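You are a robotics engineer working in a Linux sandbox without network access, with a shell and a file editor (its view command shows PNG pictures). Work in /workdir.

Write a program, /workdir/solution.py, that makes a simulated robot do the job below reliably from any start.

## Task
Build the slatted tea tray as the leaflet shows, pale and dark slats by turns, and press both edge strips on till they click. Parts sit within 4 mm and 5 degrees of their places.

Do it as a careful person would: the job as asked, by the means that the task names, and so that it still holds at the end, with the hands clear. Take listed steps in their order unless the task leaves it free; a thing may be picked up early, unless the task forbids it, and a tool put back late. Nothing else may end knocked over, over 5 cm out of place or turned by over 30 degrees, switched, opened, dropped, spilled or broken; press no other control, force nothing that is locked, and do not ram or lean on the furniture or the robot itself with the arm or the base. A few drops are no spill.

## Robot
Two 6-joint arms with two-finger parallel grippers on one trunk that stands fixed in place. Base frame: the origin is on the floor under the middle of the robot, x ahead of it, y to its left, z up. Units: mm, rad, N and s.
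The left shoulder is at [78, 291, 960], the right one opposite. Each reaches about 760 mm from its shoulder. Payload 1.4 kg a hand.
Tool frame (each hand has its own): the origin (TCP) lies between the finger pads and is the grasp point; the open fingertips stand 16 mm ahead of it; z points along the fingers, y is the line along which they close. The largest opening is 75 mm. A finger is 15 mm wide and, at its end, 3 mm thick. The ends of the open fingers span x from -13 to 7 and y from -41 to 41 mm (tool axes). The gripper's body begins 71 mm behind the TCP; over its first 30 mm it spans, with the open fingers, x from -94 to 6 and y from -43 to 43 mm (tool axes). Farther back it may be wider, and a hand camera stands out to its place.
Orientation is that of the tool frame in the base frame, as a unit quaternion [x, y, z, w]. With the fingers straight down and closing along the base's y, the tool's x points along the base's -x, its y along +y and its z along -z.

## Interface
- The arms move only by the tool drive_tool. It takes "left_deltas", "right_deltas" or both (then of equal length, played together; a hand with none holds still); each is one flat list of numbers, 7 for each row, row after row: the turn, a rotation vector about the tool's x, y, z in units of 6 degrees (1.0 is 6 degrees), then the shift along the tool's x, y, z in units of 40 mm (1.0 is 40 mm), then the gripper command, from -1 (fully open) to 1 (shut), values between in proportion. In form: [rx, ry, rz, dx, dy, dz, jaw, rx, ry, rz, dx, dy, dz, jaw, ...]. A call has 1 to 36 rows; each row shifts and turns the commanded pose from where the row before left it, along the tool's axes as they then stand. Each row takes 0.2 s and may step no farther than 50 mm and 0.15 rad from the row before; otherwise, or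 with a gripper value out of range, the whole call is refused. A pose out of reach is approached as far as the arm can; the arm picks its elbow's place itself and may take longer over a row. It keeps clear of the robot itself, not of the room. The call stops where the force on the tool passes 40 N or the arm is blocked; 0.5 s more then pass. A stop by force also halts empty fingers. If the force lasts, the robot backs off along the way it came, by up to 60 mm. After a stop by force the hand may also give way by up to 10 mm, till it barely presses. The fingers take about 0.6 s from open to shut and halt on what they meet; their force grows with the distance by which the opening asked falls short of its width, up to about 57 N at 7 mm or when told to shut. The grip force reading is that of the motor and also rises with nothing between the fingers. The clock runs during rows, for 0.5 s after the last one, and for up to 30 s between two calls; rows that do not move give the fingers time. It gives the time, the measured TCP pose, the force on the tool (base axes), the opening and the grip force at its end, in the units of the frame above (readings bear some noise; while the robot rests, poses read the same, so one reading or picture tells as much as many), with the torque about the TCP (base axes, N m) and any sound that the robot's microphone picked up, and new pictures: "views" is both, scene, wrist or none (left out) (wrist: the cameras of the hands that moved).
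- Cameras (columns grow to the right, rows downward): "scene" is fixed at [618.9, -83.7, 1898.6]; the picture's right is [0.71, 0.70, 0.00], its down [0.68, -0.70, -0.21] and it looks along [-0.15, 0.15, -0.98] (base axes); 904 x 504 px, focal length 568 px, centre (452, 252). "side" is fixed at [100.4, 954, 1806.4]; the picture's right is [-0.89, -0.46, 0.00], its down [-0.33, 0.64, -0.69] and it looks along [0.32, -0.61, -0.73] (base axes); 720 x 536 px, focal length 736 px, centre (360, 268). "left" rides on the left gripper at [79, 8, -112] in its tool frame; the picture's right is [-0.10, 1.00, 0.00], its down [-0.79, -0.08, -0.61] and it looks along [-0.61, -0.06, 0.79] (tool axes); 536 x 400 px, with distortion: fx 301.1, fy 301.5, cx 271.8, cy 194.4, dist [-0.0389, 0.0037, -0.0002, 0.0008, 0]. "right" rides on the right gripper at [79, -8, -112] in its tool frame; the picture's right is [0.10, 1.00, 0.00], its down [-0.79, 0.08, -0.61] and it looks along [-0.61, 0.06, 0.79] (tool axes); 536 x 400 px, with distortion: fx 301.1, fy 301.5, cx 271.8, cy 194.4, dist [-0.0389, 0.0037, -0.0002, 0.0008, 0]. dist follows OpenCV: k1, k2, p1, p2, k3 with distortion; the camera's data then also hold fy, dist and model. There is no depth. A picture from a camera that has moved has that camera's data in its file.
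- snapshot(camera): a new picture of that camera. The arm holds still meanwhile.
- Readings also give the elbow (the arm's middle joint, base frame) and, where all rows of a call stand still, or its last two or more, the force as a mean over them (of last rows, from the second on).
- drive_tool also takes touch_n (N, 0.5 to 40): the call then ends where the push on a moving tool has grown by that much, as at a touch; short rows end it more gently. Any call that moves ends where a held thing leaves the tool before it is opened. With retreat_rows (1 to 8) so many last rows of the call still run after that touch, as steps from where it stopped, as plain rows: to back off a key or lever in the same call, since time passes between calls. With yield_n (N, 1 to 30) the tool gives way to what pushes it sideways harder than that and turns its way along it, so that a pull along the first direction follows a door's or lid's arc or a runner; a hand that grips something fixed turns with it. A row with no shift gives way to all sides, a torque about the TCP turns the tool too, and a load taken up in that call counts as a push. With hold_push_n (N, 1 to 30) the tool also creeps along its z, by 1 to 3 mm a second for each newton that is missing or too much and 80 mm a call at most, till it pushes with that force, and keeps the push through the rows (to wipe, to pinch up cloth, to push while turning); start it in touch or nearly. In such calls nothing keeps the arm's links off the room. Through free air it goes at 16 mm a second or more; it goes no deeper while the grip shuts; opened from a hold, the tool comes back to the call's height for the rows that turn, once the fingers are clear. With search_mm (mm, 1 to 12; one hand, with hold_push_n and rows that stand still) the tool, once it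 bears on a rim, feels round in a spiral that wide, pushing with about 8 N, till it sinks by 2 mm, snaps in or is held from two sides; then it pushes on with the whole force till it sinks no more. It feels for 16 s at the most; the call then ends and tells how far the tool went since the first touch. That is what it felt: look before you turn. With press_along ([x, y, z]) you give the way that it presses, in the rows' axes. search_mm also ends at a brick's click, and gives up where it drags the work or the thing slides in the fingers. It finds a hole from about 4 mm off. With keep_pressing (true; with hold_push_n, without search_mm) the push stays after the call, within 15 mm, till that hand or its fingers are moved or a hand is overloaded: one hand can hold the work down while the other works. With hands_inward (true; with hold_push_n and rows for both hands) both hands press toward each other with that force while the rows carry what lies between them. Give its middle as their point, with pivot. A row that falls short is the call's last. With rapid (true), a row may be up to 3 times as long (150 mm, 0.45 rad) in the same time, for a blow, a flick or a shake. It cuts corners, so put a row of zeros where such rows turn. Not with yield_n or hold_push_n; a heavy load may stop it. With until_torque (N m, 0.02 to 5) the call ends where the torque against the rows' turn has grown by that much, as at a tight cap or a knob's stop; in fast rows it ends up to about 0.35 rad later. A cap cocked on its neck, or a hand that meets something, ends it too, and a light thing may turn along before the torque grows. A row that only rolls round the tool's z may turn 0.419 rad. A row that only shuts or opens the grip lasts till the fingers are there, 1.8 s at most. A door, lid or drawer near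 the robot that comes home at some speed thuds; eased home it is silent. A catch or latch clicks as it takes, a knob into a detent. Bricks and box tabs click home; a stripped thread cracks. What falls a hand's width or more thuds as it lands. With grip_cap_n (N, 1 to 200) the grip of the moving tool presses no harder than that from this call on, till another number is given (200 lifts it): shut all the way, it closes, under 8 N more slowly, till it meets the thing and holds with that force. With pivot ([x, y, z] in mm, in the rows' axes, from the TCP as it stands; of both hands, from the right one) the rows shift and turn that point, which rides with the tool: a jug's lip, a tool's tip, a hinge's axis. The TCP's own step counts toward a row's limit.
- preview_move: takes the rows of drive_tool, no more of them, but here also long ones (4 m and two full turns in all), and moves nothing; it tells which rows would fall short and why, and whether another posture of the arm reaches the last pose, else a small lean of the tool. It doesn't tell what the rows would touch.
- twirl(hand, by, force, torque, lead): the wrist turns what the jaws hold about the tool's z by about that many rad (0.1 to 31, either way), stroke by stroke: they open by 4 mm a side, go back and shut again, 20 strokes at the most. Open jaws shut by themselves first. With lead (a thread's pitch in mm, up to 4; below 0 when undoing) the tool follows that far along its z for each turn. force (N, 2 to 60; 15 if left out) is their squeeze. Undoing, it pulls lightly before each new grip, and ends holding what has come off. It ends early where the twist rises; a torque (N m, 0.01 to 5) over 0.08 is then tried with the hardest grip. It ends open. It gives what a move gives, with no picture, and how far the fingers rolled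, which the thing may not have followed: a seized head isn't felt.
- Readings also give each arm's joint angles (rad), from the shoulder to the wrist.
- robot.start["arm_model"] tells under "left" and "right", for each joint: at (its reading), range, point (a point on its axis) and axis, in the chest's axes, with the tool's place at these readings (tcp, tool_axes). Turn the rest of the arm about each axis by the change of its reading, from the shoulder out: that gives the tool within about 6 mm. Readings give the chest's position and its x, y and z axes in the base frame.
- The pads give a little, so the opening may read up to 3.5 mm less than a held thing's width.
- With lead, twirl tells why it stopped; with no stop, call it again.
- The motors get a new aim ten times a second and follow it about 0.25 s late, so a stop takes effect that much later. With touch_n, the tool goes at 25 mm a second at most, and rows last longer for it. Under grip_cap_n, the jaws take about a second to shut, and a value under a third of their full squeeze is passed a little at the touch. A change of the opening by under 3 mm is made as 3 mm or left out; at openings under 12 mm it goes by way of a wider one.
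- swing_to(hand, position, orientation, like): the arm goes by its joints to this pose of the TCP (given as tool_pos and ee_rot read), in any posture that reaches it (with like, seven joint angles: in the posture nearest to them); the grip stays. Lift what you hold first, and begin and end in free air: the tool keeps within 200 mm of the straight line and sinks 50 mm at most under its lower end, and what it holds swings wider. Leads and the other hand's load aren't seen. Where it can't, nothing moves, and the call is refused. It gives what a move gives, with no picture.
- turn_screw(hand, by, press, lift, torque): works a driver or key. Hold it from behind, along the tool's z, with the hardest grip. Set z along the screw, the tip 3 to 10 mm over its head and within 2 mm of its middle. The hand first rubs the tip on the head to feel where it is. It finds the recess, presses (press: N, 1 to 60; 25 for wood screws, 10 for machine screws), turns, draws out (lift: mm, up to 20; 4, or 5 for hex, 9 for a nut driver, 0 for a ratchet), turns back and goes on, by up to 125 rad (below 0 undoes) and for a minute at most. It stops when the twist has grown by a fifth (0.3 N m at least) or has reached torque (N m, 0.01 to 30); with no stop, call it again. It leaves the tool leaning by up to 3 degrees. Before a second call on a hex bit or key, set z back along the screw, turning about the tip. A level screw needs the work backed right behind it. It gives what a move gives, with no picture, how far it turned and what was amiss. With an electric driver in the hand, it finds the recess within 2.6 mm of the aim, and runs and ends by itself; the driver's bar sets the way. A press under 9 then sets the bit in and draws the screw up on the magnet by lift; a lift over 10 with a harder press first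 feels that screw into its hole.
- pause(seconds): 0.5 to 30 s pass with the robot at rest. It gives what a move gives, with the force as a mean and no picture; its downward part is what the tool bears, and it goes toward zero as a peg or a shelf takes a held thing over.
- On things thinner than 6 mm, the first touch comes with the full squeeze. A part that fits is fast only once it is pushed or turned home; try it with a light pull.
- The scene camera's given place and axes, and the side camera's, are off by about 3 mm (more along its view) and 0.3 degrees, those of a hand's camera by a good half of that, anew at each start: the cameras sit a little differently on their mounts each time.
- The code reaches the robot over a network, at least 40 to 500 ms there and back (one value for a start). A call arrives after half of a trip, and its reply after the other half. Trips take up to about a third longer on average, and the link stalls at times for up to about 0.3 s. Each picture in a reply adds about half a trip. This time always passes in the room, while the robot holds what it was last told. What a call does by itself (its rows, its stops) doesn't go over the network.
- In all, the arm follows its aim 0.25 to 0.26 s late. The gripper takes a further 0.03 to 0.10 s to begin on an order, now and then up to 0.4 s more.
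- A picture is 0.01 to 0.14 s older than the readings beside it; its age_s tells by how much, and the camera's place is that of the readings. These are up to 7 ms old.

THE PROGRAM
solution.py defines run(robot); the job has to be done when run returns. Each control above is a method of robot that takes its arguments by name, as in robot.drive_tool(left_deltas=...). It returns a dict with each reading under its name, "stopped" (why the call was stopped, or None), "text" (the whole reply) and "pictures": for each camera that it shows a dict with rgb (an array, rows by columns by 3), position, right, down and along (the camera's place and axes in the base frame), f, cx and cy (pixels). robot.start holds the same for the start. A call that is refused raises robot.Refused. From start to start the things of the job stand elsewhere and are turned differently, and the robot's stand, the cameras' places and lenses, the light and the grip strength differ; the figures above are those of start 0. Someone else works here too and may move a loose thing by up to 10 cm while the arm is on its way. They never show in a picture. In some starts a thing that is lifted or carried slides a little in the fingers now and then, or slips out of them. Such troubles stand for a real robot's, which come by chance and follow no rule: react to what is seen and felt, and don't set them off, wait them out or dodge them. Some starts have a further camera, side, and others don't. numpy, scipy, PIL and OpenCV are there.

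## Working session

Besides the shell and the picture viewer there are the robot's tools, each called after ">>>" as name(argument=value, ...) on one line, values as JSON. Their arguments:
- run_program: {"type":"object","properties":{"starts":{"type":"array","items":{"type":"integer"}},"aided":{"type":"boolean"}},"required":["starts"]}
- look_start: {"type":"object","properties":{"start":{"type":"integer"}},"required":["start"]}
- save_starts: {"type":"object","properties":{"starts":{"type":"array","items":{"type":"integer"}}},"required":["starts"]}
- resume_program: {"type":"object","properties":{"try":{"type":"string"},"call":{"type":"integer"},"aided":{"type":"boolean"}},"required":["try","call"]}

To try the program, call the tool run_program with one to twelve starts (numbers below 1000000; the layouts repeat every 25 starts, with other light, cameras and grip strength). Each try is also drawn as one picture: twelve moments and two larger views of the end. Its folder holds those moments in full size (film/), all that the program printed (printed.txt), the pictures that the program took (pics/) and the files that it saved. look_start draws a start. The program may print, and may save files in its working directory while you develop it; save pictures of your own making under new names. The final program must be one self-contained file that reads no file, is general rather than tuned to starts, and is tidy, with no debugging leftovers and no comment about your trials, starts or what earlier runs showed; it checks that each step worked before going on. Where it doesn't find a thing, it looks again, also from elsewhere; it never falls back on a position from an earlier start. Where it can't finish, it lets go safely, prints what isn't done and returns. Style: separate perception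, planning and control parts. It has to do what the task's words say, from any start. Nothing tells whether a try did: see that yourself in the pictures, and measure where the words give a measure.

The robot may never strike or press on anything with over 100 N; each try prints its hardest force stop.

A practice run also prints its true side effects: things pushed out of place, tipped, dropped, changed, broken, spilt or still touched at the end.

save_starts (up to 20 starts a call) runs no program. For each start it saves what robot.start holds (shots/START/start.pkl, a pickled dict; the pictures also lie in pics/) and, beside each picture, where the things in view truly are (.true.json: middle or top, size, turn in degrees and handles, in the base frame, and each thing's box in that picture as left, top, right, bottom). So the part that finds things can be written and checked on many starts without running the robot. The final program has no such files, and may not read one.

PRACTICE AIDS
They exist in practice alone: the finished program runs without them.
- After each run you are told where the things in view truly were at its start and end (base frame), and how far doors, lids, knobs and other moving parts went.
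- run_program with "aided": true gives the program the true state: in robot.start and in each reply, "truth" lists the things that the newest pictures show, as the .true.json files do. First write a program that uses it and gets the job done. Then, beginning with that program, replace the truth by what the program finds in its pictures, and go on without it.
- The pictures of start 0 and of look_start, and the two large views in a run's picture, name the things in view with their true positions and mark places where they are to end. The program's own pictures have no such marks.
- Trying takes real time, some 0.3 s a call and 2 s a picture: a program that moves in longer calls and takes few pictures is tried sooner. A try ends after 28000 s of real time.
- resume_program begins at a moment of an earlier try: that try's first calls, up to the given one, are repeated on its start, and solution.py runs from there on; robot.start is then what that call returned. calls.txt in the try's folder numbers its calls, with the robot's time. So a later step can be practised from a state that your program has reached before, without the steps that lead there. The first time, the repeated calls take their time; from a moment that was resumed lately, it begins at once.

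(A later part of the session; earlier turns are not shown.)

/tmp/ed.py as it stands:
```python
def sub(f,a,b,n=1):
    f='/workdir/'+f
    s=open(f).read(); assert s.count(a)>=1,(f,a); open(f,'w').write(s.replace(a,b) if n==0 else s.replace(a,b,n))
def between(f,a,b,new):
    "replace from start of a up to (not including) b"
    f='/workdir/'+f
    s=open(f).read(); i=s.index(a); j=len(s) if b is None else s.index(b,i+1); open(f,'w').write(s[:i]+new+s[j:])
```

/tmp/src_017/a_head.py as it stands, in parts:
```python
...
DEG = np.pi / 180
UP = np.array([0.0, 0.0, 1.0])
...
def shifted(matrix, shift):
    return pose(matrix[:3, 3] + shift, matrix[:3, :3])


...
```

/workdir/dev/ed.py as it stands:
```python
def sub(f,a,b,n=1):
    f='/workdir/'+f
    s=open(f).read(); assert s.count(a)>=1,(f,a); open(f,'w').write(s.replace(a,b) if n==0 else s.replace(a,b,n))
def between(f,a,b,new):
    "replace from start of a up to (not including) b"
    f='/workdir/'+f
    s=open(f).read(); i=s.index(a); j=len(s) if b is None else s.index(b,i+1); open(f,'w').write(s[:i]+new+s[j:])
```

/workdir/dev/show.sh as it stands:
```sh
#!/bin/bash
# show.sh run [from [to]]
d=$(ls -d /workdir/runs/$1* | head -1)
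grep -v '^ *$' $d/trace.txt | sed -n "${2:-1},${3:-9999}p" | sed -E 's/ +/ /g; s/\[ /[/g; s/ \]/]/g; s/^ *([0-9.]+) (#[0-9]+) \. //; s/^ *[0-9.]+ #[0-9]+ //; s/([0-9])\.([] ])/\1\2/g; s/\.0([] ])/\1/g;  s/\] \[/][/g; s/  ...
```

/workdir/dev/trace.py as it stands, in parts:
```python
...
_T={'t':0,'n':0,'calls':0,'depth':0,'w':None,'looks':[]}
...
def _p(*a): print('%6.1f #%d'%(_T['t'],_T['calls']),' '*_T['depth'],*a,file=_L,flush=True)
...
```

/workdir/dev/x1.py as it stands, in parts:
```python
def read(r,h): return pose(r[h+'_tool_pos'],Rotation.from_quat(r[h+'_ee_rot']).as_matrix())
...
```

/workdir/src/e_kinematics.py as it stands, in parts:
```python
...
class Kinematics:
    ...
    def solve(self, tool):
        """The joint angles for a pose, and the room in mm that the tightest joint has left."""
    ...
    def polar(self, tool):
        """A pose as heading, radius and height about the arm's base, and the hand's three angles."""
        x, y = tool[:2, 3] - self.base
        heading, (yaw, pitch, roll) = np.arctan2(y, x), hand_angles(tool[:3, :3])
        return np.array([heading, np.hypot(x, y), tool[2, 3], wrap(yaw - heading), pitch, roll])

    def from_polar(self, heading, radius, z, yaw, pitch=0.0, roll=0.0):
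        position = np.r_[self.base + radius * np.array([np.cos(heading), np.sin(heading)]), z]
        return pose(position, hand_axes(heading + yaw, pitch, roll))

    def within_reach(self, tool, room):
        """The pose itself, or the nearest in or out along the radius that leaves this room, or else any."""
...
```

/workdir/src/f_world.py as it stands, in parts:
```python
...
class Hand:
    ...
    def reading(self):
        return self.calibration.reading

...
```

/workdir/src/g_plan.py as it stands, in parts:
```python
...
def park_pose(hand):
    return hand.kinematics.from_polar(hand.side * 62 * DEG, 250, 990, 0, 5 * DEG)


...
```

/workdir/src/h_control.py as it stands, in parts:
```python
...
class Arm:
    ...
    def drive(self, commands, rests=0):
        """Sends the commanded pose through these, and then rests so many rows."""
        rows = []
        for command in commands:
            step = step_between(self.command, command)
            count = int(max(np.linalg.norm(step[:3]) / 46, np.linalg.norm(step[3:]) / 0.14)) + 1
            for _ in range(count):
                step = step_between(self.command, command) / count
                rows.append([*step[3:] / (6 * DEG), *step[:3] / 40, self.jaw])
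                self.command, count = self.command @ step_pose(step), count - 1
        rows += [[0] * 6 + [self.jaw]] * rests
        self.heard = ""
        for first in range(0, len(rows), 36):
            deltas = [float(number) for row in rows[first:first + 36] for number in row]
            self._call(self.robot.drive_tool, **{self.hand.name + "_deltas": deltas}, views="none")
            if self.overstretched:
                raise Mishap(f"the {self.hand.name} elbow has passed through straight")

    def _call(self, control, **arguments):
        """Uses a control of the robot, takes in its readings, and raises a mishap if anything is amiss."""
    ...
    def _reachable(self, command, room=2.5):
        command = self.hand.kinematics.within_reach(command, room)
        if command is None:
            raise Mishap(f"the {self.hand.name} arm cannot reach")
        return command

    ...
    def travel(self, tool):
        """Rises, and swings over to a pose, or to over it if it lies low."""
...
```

>>> resume_program(try="019_start42", call=460)

```text
start 42: the program ran to its end; ended at 733 s after 26 calls; force stops 0; side effects: none; picture: runs/025_start42/film.png
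truly, at the start (base frame, mm): tea tray frame middle [569.0, -87.0, 775.0], turned -93.0 degrees; drip pan middle [487.0, 303.0, 751.0], turned 1.0 degrees; notched bearer middle [461.0, 187.0, 750.0], turned -3.0 degrees; notched bearer middle [529.0, 136.0, 750.0], turned 2.0 degrees; pale slat middle [348.0, -353.0, 746.0], turned -88.0 degrees; dark slat middle [580.0, -343.0, 746.0], turned -97.0 degrees; pale slat middle [404.0, -346.0, 746.0], turned -86.0 degrees; dark slat middle [637.0, -331.0, 746.0], turned 88.0 degrees; pale slat middle [457.0, -334.0, 746.0], turned -90.0 degrees; dark slat middle [782.0, -374.0, 746.0], turned 21.0 degrees; pale slat middle [499.0, -336.0, 746.0], turned -88.0 degrees; edge strip middle [348.0, -77.0, 746.0], turned -88.0 degrees; edge strip middle [420.0, -50.0, 746.0], turned -83.0 degrees; short upright middle [457.0, 430.0, 790.0], turned -90.0 degrees; short upright middle [457.0, 490.0, 790.0], turned -90.0 degrees; short upright middle [457.0, 550.0, 790.0], turned -90.0 degrees
truly, at the end (base frame, mm): tea tray frame middle [428.0, -48.0, 775.0], turned -90.0 degrees; drip pan middle [429.0, -48.0, 763.0], turned -90.0 degrees; notched bearer middle [388.0, -48.0, 786.0], turned -90.0 degrees; notched bearer middle [468.0, -48.0, 786.0], turned -90.0 degrees; pale slat middle [426.0, -85.0, 794.0], turned -1.0 degrees; dark slat middle [426.0, 26.0, 794.0], turned 180.0 degrees; pale slat middle [429.0, -159.0, 794.0], turned 0.0 degrees; dark slat middle [426.0, -48.0, 794.0], turned 180.0 degrees; pale slat middle [426.0, -11.0, 794.0], turned 0.0 degrees; dark slat middle [784.0, -375.0, 746.0], turned 21.0 degrees; pale slat middle [427.0, 63.0, 794.0], turned 0.0 degrees; edge strip middle [471.0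, 247.0, 746.0], turned 0.0 degrees; edge strip middle [558.0, -451.0, 746.0], turned -180.0 degrees; short upright middle [457.0, 430.0, 790.0], turned -90.0 degrees; short upright middle [457.0, 490.0, 790.0], turned -90.0 degrees; tall upright middle [553.0, 430.0, 826.0], turned -90.0 degrees
```

```bash
cd /workdir && grep -v "MISHAP\| \. " runs/025_start42/trace.txt | cut -c1-300
```

```text
 705.3 #2  up [ 760.8 -406.6  899.1] [ -4.3  85.1   0.    2.6  41.4  93.4 -84.1] None False
 706.3 #3  out [ 762.  -407.3  902.4] [ -4.4  81.3   0.    9.6  38.2  93.4 -84.1] None False
 707.6 #4  edge -3 60 0.0 [ 745.7 -405.4  938.8] [ -4.3  77.    0.    8.4  46.   93.4 -84. ] None False
 709.1 #5  in [ 734.  -402.8  968.9] [ -4.1  76.4   0.    2.2  52.7  93.8 -83.5] None False
 710.1 #6  out [ 761.5 -404.1  905.2] [ -4.   81.7   0.    8.3  39.2  93.7 -83.7] None True
 711.5 #7  edge -3 -60 0.0 [ 769.8 -406.8  847.1] [ -4.3  86.8   0.   11.2  31.2  93.3 -84. ] None False
 712.7 #8  in [ 759.6 -405.1  853.1] [ -4.2  89.8   0.    2.   39.6  93.7 -83.6] None False
 713.9 #9  out [ 758.8 -405.6  893.9] [ -4.3  85.6   0.    2.2  42.2  93.2 -84. ] None False
 715.3 #10  edge -3 0 0.2 [ 712.5 -400.1  901.2] [ -4.6  77.1   0.    9.2  56.4  91.5 -83.1] None False
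 716.5 #11  in [ 696.1 -397.3  912.7] [ -4.4  78.3   0.    2.4  64.7  91.6 -82.3] None False
 717.7 #12  out [ 762.3 -408.2  906.2] [ -4.6  80.9   0.    9.7  38.3  92.8 -84.2] None False
 719.1 #13  edge -3 0 -0.2 [ 799.6 -414.1  911.5] [ -4.5  88.2   0.    5.5  20.9  94.1 -86.2] None False
 719.9 #14  in [ 799.4 -414.   909.3] [ -4.5  89.7   0.    3.   21.6  94.1 -86.2] None True
 720.9 #15  out [ 781.5 -412.5  897.4] [ -4.5  84.1   0.   10.   28.8  94.  -85.2] None True
 721.7 #16  edge -10 60 0.0 [ 778.1 -410.4  921.8] [ -4.3  80.2   0.   12.4  30.3  94.1 -84.9] None True
 723.1 #17  in [ 729.7 -404.4  946.8] [ -4.3  78.3   0.    1.6  54.3  93.7 -83.2] None False
 724.1 #18  out [ 759.2 -405.9  907.4] [ -4.3  80.    0.   10.7  39.   93.3 -83.5] None True
 724.9 #19  edge -10 -60 0.0 [ 759.4 -406.2  904. ] [ -4.3  80.    0.   11.3  38.5  93.3 -83.6] None True
 726.3 #20  in [ 761.2 -404.8  841.3] [ -4.1  91.4   0.    1.6  38.2  93.7 -83.8] None False
 727.3 #21  out [ 765.8 -406.2  883.1] [ -4.3  84.6   0.    7.6  36.9  93.4 -84.3] None True
 728.1 #22  edge -10 0 0.2 [ 764.  -405.7  888.6] [ -4.2  82.3   0.   10.7  36.5  93.5 -84.2] None True
 729.5 #23  in [ 693.8 -397.2  891.9] [ -4.2  80.3   0.    2.4  64.6  92.5 -82.2] None False
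 730.5 #24  out [ 751.6 -403.7  904.9] [ -4.3  79.5   0.   10.4  42.4  92.9 -83.5] None True
 731.5 #25  edge -10 0 -0.2 [ 764.7 -406.9  905.4] [ -4.4  80.6   0.   11.   36.8  93.2 -84.3] None True
 732.9 #26  in [ 791.1 -410.6  906.4] [ -4.   89.3   0.    1.7  26.5  95.4 -85.4] None False
```

```bash
cd /workdir && cat > /tmp/x.py <<'E'
def go(job):
    k=job.worker; k.calibrated=True; w=job.world; h=w.hands[1]; a=k.arms[h]; K=h.kinematics
    heading,r,z,yaw,*lean=K.polar(h.reading)
    def sw(name,goal,like):
        kw=dict(like=np.insert(K.solve(goal)[0],2,0.0).tolist()) if like else {}
        try: a._call(k.robot.swing_to,hand='right',position=goal[:3,3].tolist(),orientation=Rotation.from_matrix(goal[:3,:3]).as_quat().tolist(),**kw)
        except Mishap as e: _p(e)
        a.command=h.reading
        _p(name,goal[:3,3],h.reading[:3,3],np.array(_T['reply']['right_joint angles'])/DEG,_T['reply']['stopped'],_T['reply']['text'][:60].replace('\n',' '))
        return not a.overstretched
    if sw('up',K.within_reach(shifted(h.reading,120*UP),30),0): return
    for like in (0,1,0,1):
        if sw('park%d'%like,park_pose(h),like): return
E
python3 dev/mkres.py 019_start42 end /tmp/x.py
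```

```text
2353 lines
```

>>> resume_program(try="019_start42", call=460)

```text
start 42: the program ran to its end; ended at 708 s after 6 calls; force stops 0; side effects: none; picture: runs/026_start42/film.png
truly, at the start (base frame, mm): tea tray frame middle [569.0, -87.0, 775.0], turned -93.0 degrees; drip pan middle [487.0, 303.0, 751.0], turned 1.0 degrees; notched bearer middle [461.0, 187.0, 750.0], turned -3.0 degrees; notched bearer middle [529.0, 136.0, 750.0], turned 2.0 degrees; pale slat middle [348.0, -353.0, 746.0], turned -88.0 degrees; dark slat middle [580.0, -343.0, 746.0], turned -97.0 degrees; pale slat middle [404.0, -346.0, 746.0], turned -86.0 degrees; dark slat middle [637.0, -331.0, 746.0], turned 88.0 degrees; pale slat middle [457.0, -334.0, 746.0], turned -90.0 degrees; dark slat middle [782.0, -374.0, 746.0], turned 21.0 degrees; pale slat middle [499.0, -336.0, 746.0], turned -88.0 degrees; edge strip middle [348.0, -77.0, 746.0], turned -88.0 degrees; edge strip middle [420.0, -50.0, 746.0], turned -83.0 degrees; short upright middle [457.0, 430.0, 790.0], turned -90.0 degrees; short upright middle [457.0, 490.0, 790.0], turned -90.0 degrees; short upright middle [457.0, 550.0, 790.0], turned -90.0 degrees
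truly, at the end (base frame, mm): tea tray frame middle [428.0, -48.0, 775.0], turned -90.0 degrees; drip pan middle [429.0, -48.0, 763.0], turned -90.0 degrees; notched bearer middle [388.0, -48.0, 786.0], turned -90.0 degrees; notched bearer middle [468.0, -48.0, 786.0], turned -90.0 degrees; pale slat middle [426.0, -85.0, 794.0], turned -1.0 degrees; dark slat middle [426.0, 26.0, 794.0], turned 180.0 degrees; pale slat middle [429.0, -159.0, 794.0], turned 0.0 degrees; dark slat middle [426.0, -48.0, 794.0], turned 180.0 degrees; pale slat middle [426.0, -11.0, 794.0], turned 0.0 degrees; dark slat middle [784.0, -375.0, 746.0], turned 21.0 degrees; pale slat middle [427.0, 63.0, 794.0], turned 0.0 degrees; edge strip middle [471.0, 247.0, 746.0], turned 0.0 degrees; edge strip middle [558.0, -451.0, 746.0], turned -180.0 degrees; short upright middle [457.0, 430.0, 790.0], turned -90.0 degrees; short upright middle [457.0, 490.0, 790.0], turned -90.0 degrees; tall upright middle [553.0, 430.0, 826.0], turned -90.0 degrees
```

```bash
cd /workdir && cat runs/026_start42/trace.txt | cut -c1-300
```

```text
 704.4 #2  up [ 735.9 -402.2  885.1] [ 753.  -405.2  857.5] [ -4.1  88.4   0.    2.5  42.4  94.  -83.3] None t: 704.4 left_tool_pos: [282.1, 191.2, 924.8] left_ee_rot: [
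 705.9 #3  park0 [ 177.2 -520.6  990. ] [ 350.  -735.7  957.6] [-55.8  68.1   0.    2.2  88.   91.5  -0.5] None t: 705.9 left_tool_pos: [282.2, 191.4, 924.8] left_ee_rot: [
 706.6 #4  park1 [ 177.2 -520.6  990. ] [ 346.4 -737.1  957.3] [-56.2  68.2   0.    2.2  88.1  91.6  -0.5] None t: 706.6 left_tool_pos: [282.1, 191.1, 924.8] left_ee_rot: [
 707.4 #5  park0 [ 177.2 -520.6  990. ] [ 346.5 -737.1  957.4] [-56.2  68.2   0.    2.2  88.1  91.6  -0.5] None t: 707.4 left_tool_pos: [282.1, 191.1, 924.8] left_ee_rot: [
 708.4 #6  park1 [ 177.2 -520.6  990. ] [ 346.5 -737.1  957.5] [-56.2  68.2   0.    2.1  88.1  91.6  -0.5] None t: 708.4 left_tool_pos: [282.1, 191.2, 924.8] left_ee_rot: [
```

```bash
cd /workdir && python3 - <<'E'
s=open('/tmp/x.py').read()
s=s[:s.index("    if sw('up'")]+'''    for z in (960,1050,1100):
        if sw('high',K.from_polar(heading,400,z,yaw),1): break
    a.travel(park_pose(h))
'''
open('/tmp/x.py','w').write(s)
E
python3 dev/mkres.py 019_start42 end /tmp/x.py
```

```text
2353 lines
```

>>> resume_program(try="019_start42", call=460)

```text
start 42: the program ran to its end; ended at 708 s after 5 calls; force stops 0; side effects: none; picture: runs/027_start42/film.png
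truly, at the start (base frame, mm): tea tray frame middle [569.0, -87.0, 775.0], turned -93.0 degrees; drip pan middle [487.0, 303.0, 751.0], turned 1.0 degrees; notched bearer middle [461.0, 187.0, 750.0], turned -3.0 degrees; notched bearer middle [529.0, 136.0, 750.0], turned 2.0 degrees; pale slat middle [348.0, -353.0, 746.0], turned -88.0 degrees; dark slat middle [580.0, -343.0, 746.0], turned -97.0 degrees; pale slat middle [404.0, -346.0, 746.0], turned -86.0 degrees; dark slat middle [637.0, -331.0, 746.0], turned 88.0 degrees; pale slat middle [457.0, -334.0, 746.0], turned -90.0 degrees; dark slat middle [782.0, -374.0, 746.0], turned 21.0 degrees; pale slat middle [499.0, -336.0, 746.0], turned -88.0 degrees; edge strip middle [348.0, -77.0, 746.0], turned -88.0 degrees; edge strip middle [420.0, -50.0, 746.0], turned -83.0 degrees; short upright middle [457.0, 430.0, 790.0], turned -90.0 degrees; short upright middle [457.0, 490.0, 790.0], turned -90.0 degrees; short upright middle [457.0, 550.0, 790.0], turned -90.0 degrees
truly, at the end (base frame, mm): tea tray frame middle [428.0, -48.0, 775.0], turned -90.0 degrees; drip pan middle [429.0, -48.0, 763.0], turned -90.0 degrees; notched bearer middle [388.0, -48.0, 786.0], turned -90.0 degrees; notched bearer middle [468.0, -48.0, 786.0], turned -90.0 degrees; pale slat middle [426.0, -85.0, 794.0], turned -1.0 degrees; dark slat middle [426.0, 26.0, 794.0], turned 180.0 degrees; pale slat middle [429.0, -159.0, 794.0], turned 0.0 degrees; dark slat middle [426.0, -48.0, 794.0], turned 180.0 degrees; pale slat middle [426.0, -11.0, 794.0], turned 0.0 degrees; dark slat middle [783.0, -375.0, 746.0], turned 21.0 degrees; pale slat middle [427.0, 63.0, 794.0], turned 0.0 degrees; edge strip middle [471.0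, 247.0, 746.0], turned 0.0 degrees; edge strip middle [558.0, -451.0, 746.0], turned -180.0 degrees; short upright middle [457.0, 430.0, 790.0], turned -90.0 degrees; short upright middle [457.0, 490.0, 790.0], turned -90.0 degrees; tall upright middle [553.0, 430.0, 826.0], turned -90.0 degrees
EXC Mishap('right arm: stopped in row 10 (right hand): the arm was blocked; the commanded pose is now the measured one')
```

```bash
cd /workdir && cat runs/027_start42/trace.txt | cut -c1-200
```

```text
 704.6 #2  high [ 455.3 -359.8  960. ] [ 605.8 -373.4  903.7] [ -2.5  75.4   0.    2.3  88.7  92.4 -76.8] None t: 704.6 left_tool_pos: [282.1, 191.1, 924.8] left_ee_rot: [
 704.6 #2  right arm: it found no way there; nothing moved
 704.6 #2  high [ 455.3 -359.8 1050. ] [ 605.8 -373.4  903.7] [ -2.5  75.4   0.    2.3  88.7  92.4 -76.8] None t: 704.6 left_tool_pos: [282.1, 191.1, 924.8] left_ee_rot: [
 704.6 #2  right arm: it found no way there; nothing moved
 704.6 #2  high [ 455.3 -359.8 1100. ] [ 605.8 -373.4  903.7] [ -2.5  75.4   0.    2.3  88.7  92.4 -76.8] None t: 704.6 left_tool_pos: [282.1, 191.1, 924.8] left_ee_rot: [
 707.6 #3   MISHAP right arm: stopped in row 10 (right hand): the arm was blocked; the commanded pose is now the measured one
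 707.6 #3  Traceback (most recent call last):
  File "solution.py", line 2335, in run
    try: go(job)
         ~~^^^^^
  File "solution.py", line 2352, in go
    a.travel(park_pose(h))
    ~~~~~~~~^^^^^^^^^^^^^^
  File "solution.py", line 1696, in travel
    self.drive(commands, rests=1)
    ~~~~~~~~~~^^^^^^^^^^^^^^^^^^^
  File "solution.py", line 2240, in g
    try: r=f(self,*a,**k)
           ~^^^^^^^^^^^^^
  File "solution.py", line 1622, in drive
    self._call(self.robot.drive_tool, **{self.hand.name + "_deltas": deltas}, views="none")
    ~~~~~~~~~~^^^^^^^^^^^^^^^^^^^^^^^^^^^^^^^^^^^^^^^^^^^^^^^^^^^^^^^^^^^^^^^^^^^^^^^^^^^^^
  File "solution.py", line 1645, in _call
    raise Mishap(f"{hand.name} arm: {trouble}")
<run_path>.Mishap: right arm: stopped in row 10 (right hand): the arm was blocked; the commanded pose is now the measured one
```

```bash
cd /workdir && python3 - <<'E'
import sys; sys.path.insert(0,'/workdir/dev')
from ed import *
between('src/h_control.py','    def bend_elbow','    def picture','''    def _swing(self, goal):
        self._call(self.robot.swing_to, hand=self.hand.name, position=goal[:3, 3].tolist(),
                   orientation=Rotation.from_matrix(goal[:3, :3]).as_quat().tolist())
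        self.command = self.hand.reading

    def bend_elbow(self):
        """An overstretched elbow has to come back when the hand rises with its wrist bent to the stop."""
        kinematics = self.hand.kinematics
        self._swing(self._reachable(shifted(self.hand.reading, 120 * UP)))
        self._swing(kinematics.from_polar(kinematics.polar(self.hand.reading)[0], 400, 960, 0))
        self._swing(self._reachable(shifted(self.hand.reading, 120 * UP), 30))

''')
open('/tmp/x.py','w').write('''
def go(job):
    k=job.worker; k.calibrated=True; w=job.world; h=w.hands[1]; a=k.arms[h]
    for _ in range(3):
        try: a.bend_elbow()
        except Mishap as e: _p(e)
        _p(h.reading[:3,3],np.array(_T['reply']['right_joint angles'])/DEG)
        if not a.overstretched: break
    a.travel(park_pose(h))
''')
E
python3 dev/mkres.py 019_start42 end /tmp/x.py
```

```text
2350 lines
```

>>> resume_program(try="019_start42", call=460)

```text
start 42: the program ran to its end; ended at 711 s after 4 calls; force stops 0; side effects: none; picture: runs/028_start42/film.png
truly, at the start (base frame, mm): tea tray frame middle [569.0, -87.0, 775.0], turned -93.0 degrees; drip pan middle [487.0, 303.0, 751.0], turned 1.0 degrees; notched bearer middle [461.0, 187.0, 750.0], turned -3.0 degrees; notched bearer middle [529.0, 136.0, 750.0], turned 2.0 degrees; pale slat middle [348.0, -353.0, 746.0], turned -88.0 degrees; dark slat middle [580.0, -343.0, 746.0], turned -97.0 degrees; pale slat middle [404.0, -346.0, 746.0], turned -86.0 degrees; dark slat middle [637.0, -331.0, 746.0], turned 88.0 degrees; pale slat middle [457.0, -334.0, 746.0], turned -90.0 degrees; dark slat middle [782.0, -374.0, 746.0], turned 21.0 degrees; pale slat middle [499.0, -336.0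, 746.0], turned -88.0 degrees; edge strip middle [348.0, -77.0, 746.0], turned -88.0 degrees; edge strip middle [420.0, -50.0, 746.0], turned -83.0 degrees; short upright middle [457.0, 430.0, 790.0], turned -90.0 degrees; short upright middle [457.0, 490.0, 790.0], turned -90.0 degrees; short upright middle [457.0, 550.0, 790.0], turned -90.0 degrees
truly, at the end (base frame, mm): tea tray frame middle [428.0, -48.0, 775.0], turned -90.0 degrees; drip pan middle [429.0, -48.0, 763.0], turned -90.0 degrees; notched bearer middle [388.0, -48.0, 786.0], turned -90.0 degrees; notched bearer middle [468.0, -48.0, 786.0], turned -90.0 degrees; pale slat middle [426.0, -85.0, 794.0], turned -1.0 degrees; dark slat middle [426.0, 26.0, 794.0], turned 180.0 degrees; pale slat middle [429.0, -159.0, 794.0], turned 0.0 degrees; dark slat middle [426.0, -48.0, 794.0], turned 180.0 degrees; pale slat middle [426.0, -11.0, 794.0], turned 0.0 degrees; dark slat middle [784.0, -375.0, 746.0], turned 21.0 degrees; pale slat middle [427.0, 63.0, 794.0], turned 0.0 degrees; edge strip middle [471.0, 247.0, 746.0], turned 0.0 degrees; edge strip middle [558.0, -451.0, 746.0], turned -180.0 degrees; short upright middle [457.0, 430.0, 790.0], turned -90.0 degrees; short upright middle [457.0, 490.0, 790.0], turned -90.0 degrees; tall upright middle [553.0, 430.0, 826.0], turned -90.0 degrees
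```

```bash
cd /workdir && cat runs/028_start42/trace.txt | cut -c1-200 | head
```

```text
 705.4 #3  the right arm cannot reach
 705.4 #3  [ 458.7 -359.8  963.2] [-8.4 40.8  0.  52.6 85.  90.3 -0.2]
 710.5 #4  . r [ 176.5 -519.1  992.7] e [-0.9  1.5  2.6] [0.6 1.5 0. ] F [ 1.1 -0.5  0.6] o0.0 
```

```bash
cd /workdir && python3 - <<'E'
import sys; sys.path.insert(0,'/workdir/dev')
from ed import *
sub('src/h_control.py','''        self._swing(kinematics.from_polar(kinematics.polar(self.hand.reading)[0], 400, 960, 0))
        self._swing(self._reachable(shifted(self.hand.reading, 120 * UP), 30))
''','''        if self.overstretched:
            self._swing(kinematics.from_polar(kinematics.polar(self.hand.reading)[0], 400, 960, 0))
''')
sub('src/h_control.py','''        self._swing(self._reachable(shifted(self.hand.reading, 120 * UP)))
''','''        self._swing(self._reachable(shifted(self.hand.reading, 120 * UP), 30))
''')
E
W=200 dev/show.sh 019_start32 210 275
```

```text
carry_out bearer(463.4 128 740.0|0.3) left off56 p20 open20 ->(474.7 -49.9 775.6|-90.5) pl1 c1.3/0.0
l [401.5 124.7 841.7]e[-1.6 -2.3 -2][0.2 0.5 -0.1]F[-0.5 -0.6 -0.6] o20.2 
LOOK 42 ok l[-0.7 -0.7 -0.5][0 0.1 0] M94 fr79* be94*
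l [401.5 125.9 788.7]e[0.2 -2.4 2.4][-0.1 -0.1 -0]F[-0.3 -0.9 1.4] o20.2 
LOOK 43 ok l[0 -0.3 0.2][-0.1 -0.2 -0.1] M87 fr77
l [401.1 128.3 785.7]e[0.2 -2 1.2][-0.2 -0.2 0.1]F[-4.3 1.2 0] o20.2 
l [402.4 129 764.8]e[1.6 -1.1 4.5][-0 -0.4 -0]F[0.4 -0.3 1.8] o20.2 
l [401.2 129.2 762.3]e[1.4 -1.1 4.3][0.1 -0.6 -0]F[-3.3 2.9 4.6] o20.2 
l [403.1 131.2 756.6]e[3.7 1.7 8.2][0.4 -0.6 0]F[-0.7 2.4 6.3] o19.9 
tool left [0 0 -0.1]
l [403.1 131.3 756.9]e[3.8 1.8 4.2][0.4 -0.6 0]F[0.1 1 4.3] o19.9 
l [403.5 130.8 756.7]e[3.8 0.5 4][0.4 -0.9 0.1]F[1.3 0.9 2.3] o11.3 
r [327.1 -285.7 929]e[-3.1 -0.6 -1.1][0.2 0.3 0.1]F[-1.7 -0.3 -0.7] o75 
l [476.3 7.1 844.2]e[-0.5 1.3 -1.2][0.5 -0.1 0.3]F[-6.5 4.2 -1.7] o11.3 [-0.8 -0.2 50.3 -0.8 1.7 55.5]
tool left [0 0.3 0]
LOOK 44 ok l[-0.3 0.4 0.6][-0.3 0.2 0] r[0.6 0.2 0.6][0 -0.1 0.1] grip[-0.5 -0.1 -0.4][-0.5 0.2 -0.4] off[0.2 3.2 49.9 0.2 3.9 53.2] M87 fr95 be87
l [475.2 5.2 829.6]e[0.1 0.8 -0.1][0.7 -0.3 0.2]F[3.3 -2.5 0.7] o11.3 [1.8 0.1 35.3 1.7 0.5 41.3]
l [473.5 5.4 824.3]e[-1.4 1.1 -1.7][0.9 -0 0.2]F[2.1 -1.9 0] o11.3 [1.7 -1.6 29.7 1.6 -1.6 36.6]
l [473.6 4.2 823.9]e[-1.9 0.6 -2.2][0.6 0.2 0.3]F[2.9 -1.5 0.8] o11.3 [3 -1.4 28.6 2.8 -1.4 37.9]
LOOK 45 ok l[-0.5 -0.7 -0.1][-0 0.1 0.1] r[-0 0.3 -0.1][0.1 -0 0] grip[-0.1 -0 -0][-0 0 0.1] off[3.7 -0.2 28.6 3.6 -0.7 37.4] M87 fr96 be87
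_work_in 
l [476.2 2.8 810.8]e[-0.6 -1.6 1.6][0.3 0.1 0.2]F[-4.6 2.8 -0.8] o11.3 [4.6 1.4 15.3 4.4 0.8 25.4]
l [474 3.5 813.2]e[-1.7 -6.7 -5.5][-0.3 0 -0.4]F[5 -5.3 -0.8] o11.3 [4.6 0.2 15.2 4 -3.4 33.8]
l [476.1 5.2 809.6]e[-1.3 -6.3 2.4][-1.6 -0.1 -0.3]F[-1.4 -0.3 0.7] o11.3 [2.3 1.8 13.7 2 -0.2 25]
follow 
l [476.5 4.9 809.5]e[1 -7.3 2.5][-1.4 -0.4 -0.1]F[2 -0.1 1.3] o11.3 [2.5 2.1 14 2.3 0.9 24]
l [472.6 3.7 813.4]e[-1.5 -7.6 -5.4][-0.4 -0.2 -0.7]F[3.4 -4.6 -0.6] o11.3 [4.4 -0.7 15.4 3.7 -5.7 33.7]
l [475 5 809.6]e[-1.4 -8.6 2.4][-1.7 -0 -0.6]F[-6.7 3 -1.2] o11.3 [2.6 0.9 13.6 2.3 -1.9 25.3]
follow 
l [476.2 5.3 808.7]e[0.3 -10 1.7][-1.4 -0.4 -0.5]F[-3 1.8 -1] o11.3 [2.1 1.6 13.2 1.9 0.8 23.4]
l [474.2 3.9 813.5]e[-0.3 -10.1 -5.4][-0.8 -0.4 -0.8]F[3.1 -2.7 -1.3] o11.3 [4.3 0.2 14.9 3.6 -2.6 35.3]
l [475.8 5.9 811.6]e[-1.2 -10.8 4.2][-1.9 -0.7 -0.8]F[-4.8 0.9 1.1] o11.3 [1.7 1.3 15.2 1.4 0.6 28.2]
follow 
l [475.4 5.4 808.6]e[0 -11.7 1.5][-1.7 -0.5 -0.9]F[-3.9 1.6 0.3] o11.3 [2.1 0.9 12.7 1.9 0.1 24.1]
l [472.6 11.4 812.7]e[-0.9 -4.8 -6.2][-0.8 0.5 -0.4]F[0.9 -1.1 -1.3] o11.3 [-3.2 -2 14.1 -3.9 -3.8 34.5]
l [474.1 13 809.6]e[-1.8 -6 2.3][-1.3 -0.2 -0.6]F[-4 1.8 0] o11.3 [-5.6 -0.6 14.2 -5.7 -1.2 23.9]
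follow 
l [473.9 12.2 803.8]e[-1 -2.8 -3.1][-0.3 -0 -0]F[3.3 -2.3 -0.4] o11.3 [-5.1 -1.3 9.9 -5.1 -0.3 14.5]
l [473.9 11 794]e[-1.5 -1.9 2.6][-0.3 -0.1 -0.2]F[0.5 -0.3 1.3] o11.3 [-3.9 -1.4 0.1 -3.9 -0.2 4.7]
l [473.8 10.6 793]e[-2 0.2 9.3][0.1 -0.1 -0.3]F[-12.6 7.3 3.1] o11.3 [-3.7 -1.2 -0.2 -3.7 -0.9 2.3]
LOOK 46 ok l[-0.1 0.5 -0.3][-0.2 0.1 0] r[-0 0.4 -0.3][0 -0 -0] grip[-0 -0.1 0][0.3 0 0.1] off[-3.9 0.2 -0.2 -3.9 1.3 1.8] M73 fr94 dr58 be73
l [472 8.7 837.3]e[-3.1 0.8 -8.6][1.1 0.5 -0.1]F[-2.6 1.5 -1.4] o11.3 [-1.6 -3.5 43 -1.7 -2.9 49]
LOOK 47 ok l[-0.2 -0.6 0.6][0 -0 -0] r[-0.2 0.1 0.1][0 0 0] grip[-0 0.1 0.1][-0.2 0 0] off[-1.6 -2.4 42.1 -1.6 -1.9 48.5] M84 fr95 be84 pa59
l [476.2 6.1 836.9]e[-0.9 -0.3 0.8][0.7 -0.3 -0.1]F[1.8 -1.9 -0.1] o11.3 [1.3 0.7 41.7 1.1 1.9 51]
l [475.9 6.2 827.6]e[-0.7 -0.1 1.2][0.7 -0.4 0.1]F[2 -0.5 1.7] o11.3 [1.2 0.4 32.5 1.1 1.4 41.5]
l [474.9 6.7 823.4]e[-0.9 1.6 -0.7][0.7 -0.1 0.3]F[-9.3 5 0.2] o11.3 [0.7 -0.8 28.5 0.6 0.3 37]
LOOK 48 ok l[0.2 0.1 -0.3][-0.1 0 0] r[-0 0.1 -0][0 -0 0] grip[-0 0 0][0 0 0.1] off[0.8 0.9 28.3 0.7 1.6 36.7] M87 fr96 be87
_work_in 
l [476.9 5.1 819.5]e[-0.1 0.3 10.3][0.4 -0.4 0.4]F[0 0.3 3.3] o11.3 [2.4 1.5 24.1 2.2 2.5 34.2]
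follow 
l [478.8 -0.8 811.9]e[3.7 -4.9 2.6][-0.9 -1 0.1]F[1.4 -0.5 0.3] o11.3 [8.7 4.5 14.6 8.2 2.4 31.1]
l [479.3 0.2 812.3]e[4.6 -6.9 5.4][-2.2 -1 0.1]F[-11.5 5.7 0.4] o11.3 [7.6 5.2 15.5 7.2 2.6 30.2]
follow 
l [474.7 4.1 810.4]e[2.7 -8.3 3.5][-1.9 -0.8 -0.2]F[-2.7 1 0] o11.3 [3.6 0.5 14.1 3.2 -2.3 27.2]
l [472.2 10.5 813.6]e[0.6 -2.3 -5.2][0.2 -0.3 -0]F[11.9 -5.5 -1] o11.3 [-2.6 -2.4 16.3 -3 -4.2 32.8]
l [473.3 11 808.5]e[-0.5 -4.2 1.5][-0.7 -0.3 -0.3]F[-11.9 7.6 0] o11.3 [-3.7 -1.6 13.9 -3.8 -2.5 21.4]
follow 
l [473.2 11.3 804.9]e[-0.3 -0.8 -1.8][-0 0.1 -0]F[-0.4 0.4 0.2] o11.3 [-4.2 -2 11.3 -4.2 -2.4 15.2]
l [473.4 9.6 792.8]e[-0.3 -0.4 1][-0 0.2 -0.1]F[0.4 0.5 0.6] o11.3 [-2.5 -1.8 -0.7 -2.6 -2.3 3.2]
l [473.8 8.8 791.9]e[-0.9 0.4 8.4][-0.1 0.1 -0.1]F[-5.6 3.5 2.7] o11.3 [-1.7 -1.4 -1.7 -1.8 -1.8 2.6]
LOOK 49 ok l[0.9 0.5 -0.5][-0.1 0.1 -0.1] r[0.1 0.1 -0.2][-0 0 -0] grip[0.1 -0.1 -0][0.1 0.4 0.1] off[-2.6 0.4 -0.6 -2.6 0.7 1.2] M78 fr95 be78
l [474.3 9.7 792.3]e[-0.9 0.3 4.5][-0.1 0.1 -0.1]F[-5.9 3.6 1.1] o11.3 [-2.7 -1.4 -0.2 -2.7 -0.5 1.5]
l [475.1 9.1 792.6]e[0.1 -0.1 4.8][-0.3 -0.1 -0.1]F[-4.9 2.7 0.6] o20.4 
l [472.8 9.6 835.6]e[-1.2 -0.7 -5.9][0.7 0.2 -0]F[-0.7 0.8 -1.2] o20.4 
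LOOK 50 ok l[-0.2 -0.2 0.5][-0 -0 -0] r[-0.2 -0.1 -0.1][-0 0 0] seat[0.5 0.5 0.8 0.5 0.9 0.5] M85 fr96 dr74
carry_out pale slat(357.6 -342 740.0|-89.4) right off0 p10 open42 ->(434.8 -12.5 788.4|-0.5) pl1 c0.0/0.0
```

```bash
cd /workdir && grep -h "Setback" runs/0{0,1}*/printed.txt | cut -c1-90 | sort | uniq -c | sort -rn | head -30; grep -l "frame is not" runs/*/printed.txt
```

```text
     11 Setback: the edge strip is not where it was
     10 Setback: the frame is not where it was
     10 Setback: the edge strip did not click
      9 Setback: right arm: out of reach
      4 Setback: the frame is not to be seen
      4 Setback: a edge strip is not to be seen
      3 Setback: the drip pan does not go in
      2 Setback: the dark slat has shifted in the fingers
      2 Setback: left arm: the drip pan slipped out
      1 Setback: the pale slat is not where it was
      1 Setback: the pale slat does not go in
      1 Setback: the edge strip does not go in
      1 Setback: the drip pan has shifted in the fingers
      1 Setback: right arm: the edge strip slipped out
      1 Setback: right arm: stopped in row 2 (right hand): the force on the tool passed its limit 
      1 Setback: right arm: stopped in row 15 (right hand): the arm was blocked (hand on something
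      1 Setback: right arm: stopped in row 13 (right hand): the force on the tool passed its limit
      1 Setback: right arm: stopped in row 1 (right hand): the force on the tool passed its limit 
      1 Setback: left arm: the bearer slipped out
      1 Setback: left arm: out of reach
runs/011_start8/printed.txt
runs/017_start12/printed.txt
runs/017_start5/printed.txt
runs/017_start8/printed.txt
```

```bash
cd /workdir && for r in 011_start8 017_start12 017_start5 017_start8; do echo == $r; grep -n "MISHAP the frame\|SURVEY" runs/$r/trace.txt | cut -c1-90 | head -12; done
```

```text
== 011_start8
== 017_start12
4:  10.8 #3   SURVEY frame(569.8 29.8 740.0|82.5) drip pan(576.8 401.9 740.0|5.4) edge str
64: 147.8 #63   MISHAP the frame is not where it was
72: 159.3 #69    SURVEY frame(627.5 21.7 740.0|80.9) drip pan(576.7 402.4 740.0|5.3) edge 
105: 220.9 #98    SURVEY frame(456.9 24.0 740.0|88.9) drip pan(573.7 399.4 740.0|4.6) edge
394: 689.9 #396    SURVEY frame(455.5 22.0 740.3|89.2) seated edge strip(317.5 31.5 752.0|
442: 789.4 #444    SURVEY frame(455.5 21.6 740.3|89.0) seated edge strip(317.1 31.8 752.0|
489: 872.7 #490    SURVEY frame(455.8 22.3 740.3|88.6) seated lost edge strip(318.0 29.8 7
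490: 872.7 #491    SURVEY lost seated lost lost seated seated seated seated seated seated 
512: 926.2 #511    SURVEY frame(458.3 22.1 740.0|89.0) seated lost lost seated seated seat
513: 926.2 #512    SURVEY lost seated lost lost seated seated seated seated seated seated 
535: 981.8 #532    SURVEY frame(460.3 22.0 740.0|89.0) seated lost lost seated seated seat
536: 981.8 #533    SURVEY lost seated lost lost seated seated seated seated seated seated 
== 017_start5
4:   9.4 #3   SURVEY frame(573.3 135.5 740.0|88.7) drip pan(490.7 500.4 740.0|-3.8) edge s
94: 187.9 #93    SURVEY frame(457.2 133.8 740.0|89.7) drip pan(486.3 497.5 740.0|-2.9) edg
458: 848.0 #466    SURVEY frame(457.9 134.8 740.3|89.7) seated edge strip(311.5 133.1 752.
475: 884.2 #479    SURVEY frame(457.9 134.8 740.3|89.7) seated edge strip(311.5 133.1 752.
491: 919.7 #491    SURVEY frame(457.9 134.8 740.3|89.7) seated edge strip(311.5 133.1 752.
508: 951.4 #502    SURVEY frame(457.9 135.1 740.3|89.9) seated edge strip(311.5 133.1 752.
524: 987.3 #514    SURVEY frame(458.2 135.2 740.3|89.9) seated edge strip(311.5 133.1 752.
615:1170.9 #611   MISHAP the frame is not where it was
624:1190.7 #618    SURVEY frame(457.4 133.6 740.0|89.6) seated seated edge strip(311.4 135
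628:1200.9 #620   MISHAP the frame is not where it was
636:1212.9 #626    SURVEY frame(457.4 133.5 740.0|89.6) seated seated edge strip(311.4 135
640:1223.1 #628   MISHAP the frame is not where it was
== 017_start8
4:  12.9 #4   SURVEY frame(567.2 31.2 740.0|78.3) drip pan(552.7 408.3 740.0|-1.8) edge st
366: 692.2 #379    SURVEY frame(457.1 33.4 740.3|90.7) seated edge strip(314.6 29.0 752.0|
554:1044.1 #573    SURVEY frame(457.5 33.9 740.3|91.1) seated seated seated seated seated 
558:1052.6 #576   MISHAP the frame is not where it was
566:1065.9 #582    SURVEY frame(462.5 31.1 740.0|90.8) seated seated seated seated seated 
594:1114.2 #607    SURVEY frame(458.6 32.3 740.0|90.8) seated seated seated seated seated 
598:1122.6 #609   MISHAP the frame is not where it was
606:1135.3 #615    SURVEY frame(466.4 28.9 740.0|90.8) seated seated seated seated seated 
610:1146.2 #617   MISHAP the frame is not where it was
618:1158.9 #623    SURVEY frame(468.4 26.9 740.0|90.8) seated seated seated seated seated 
649:1209.9 #650    SURVEY frame(466.4 31.0 740.0|90.9) seated seated seated seated seated 
653:1218.3 #652   MISHAP the frame is not where it wasgrep: runs/011_start8/trace.txt: No such file or directory
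```

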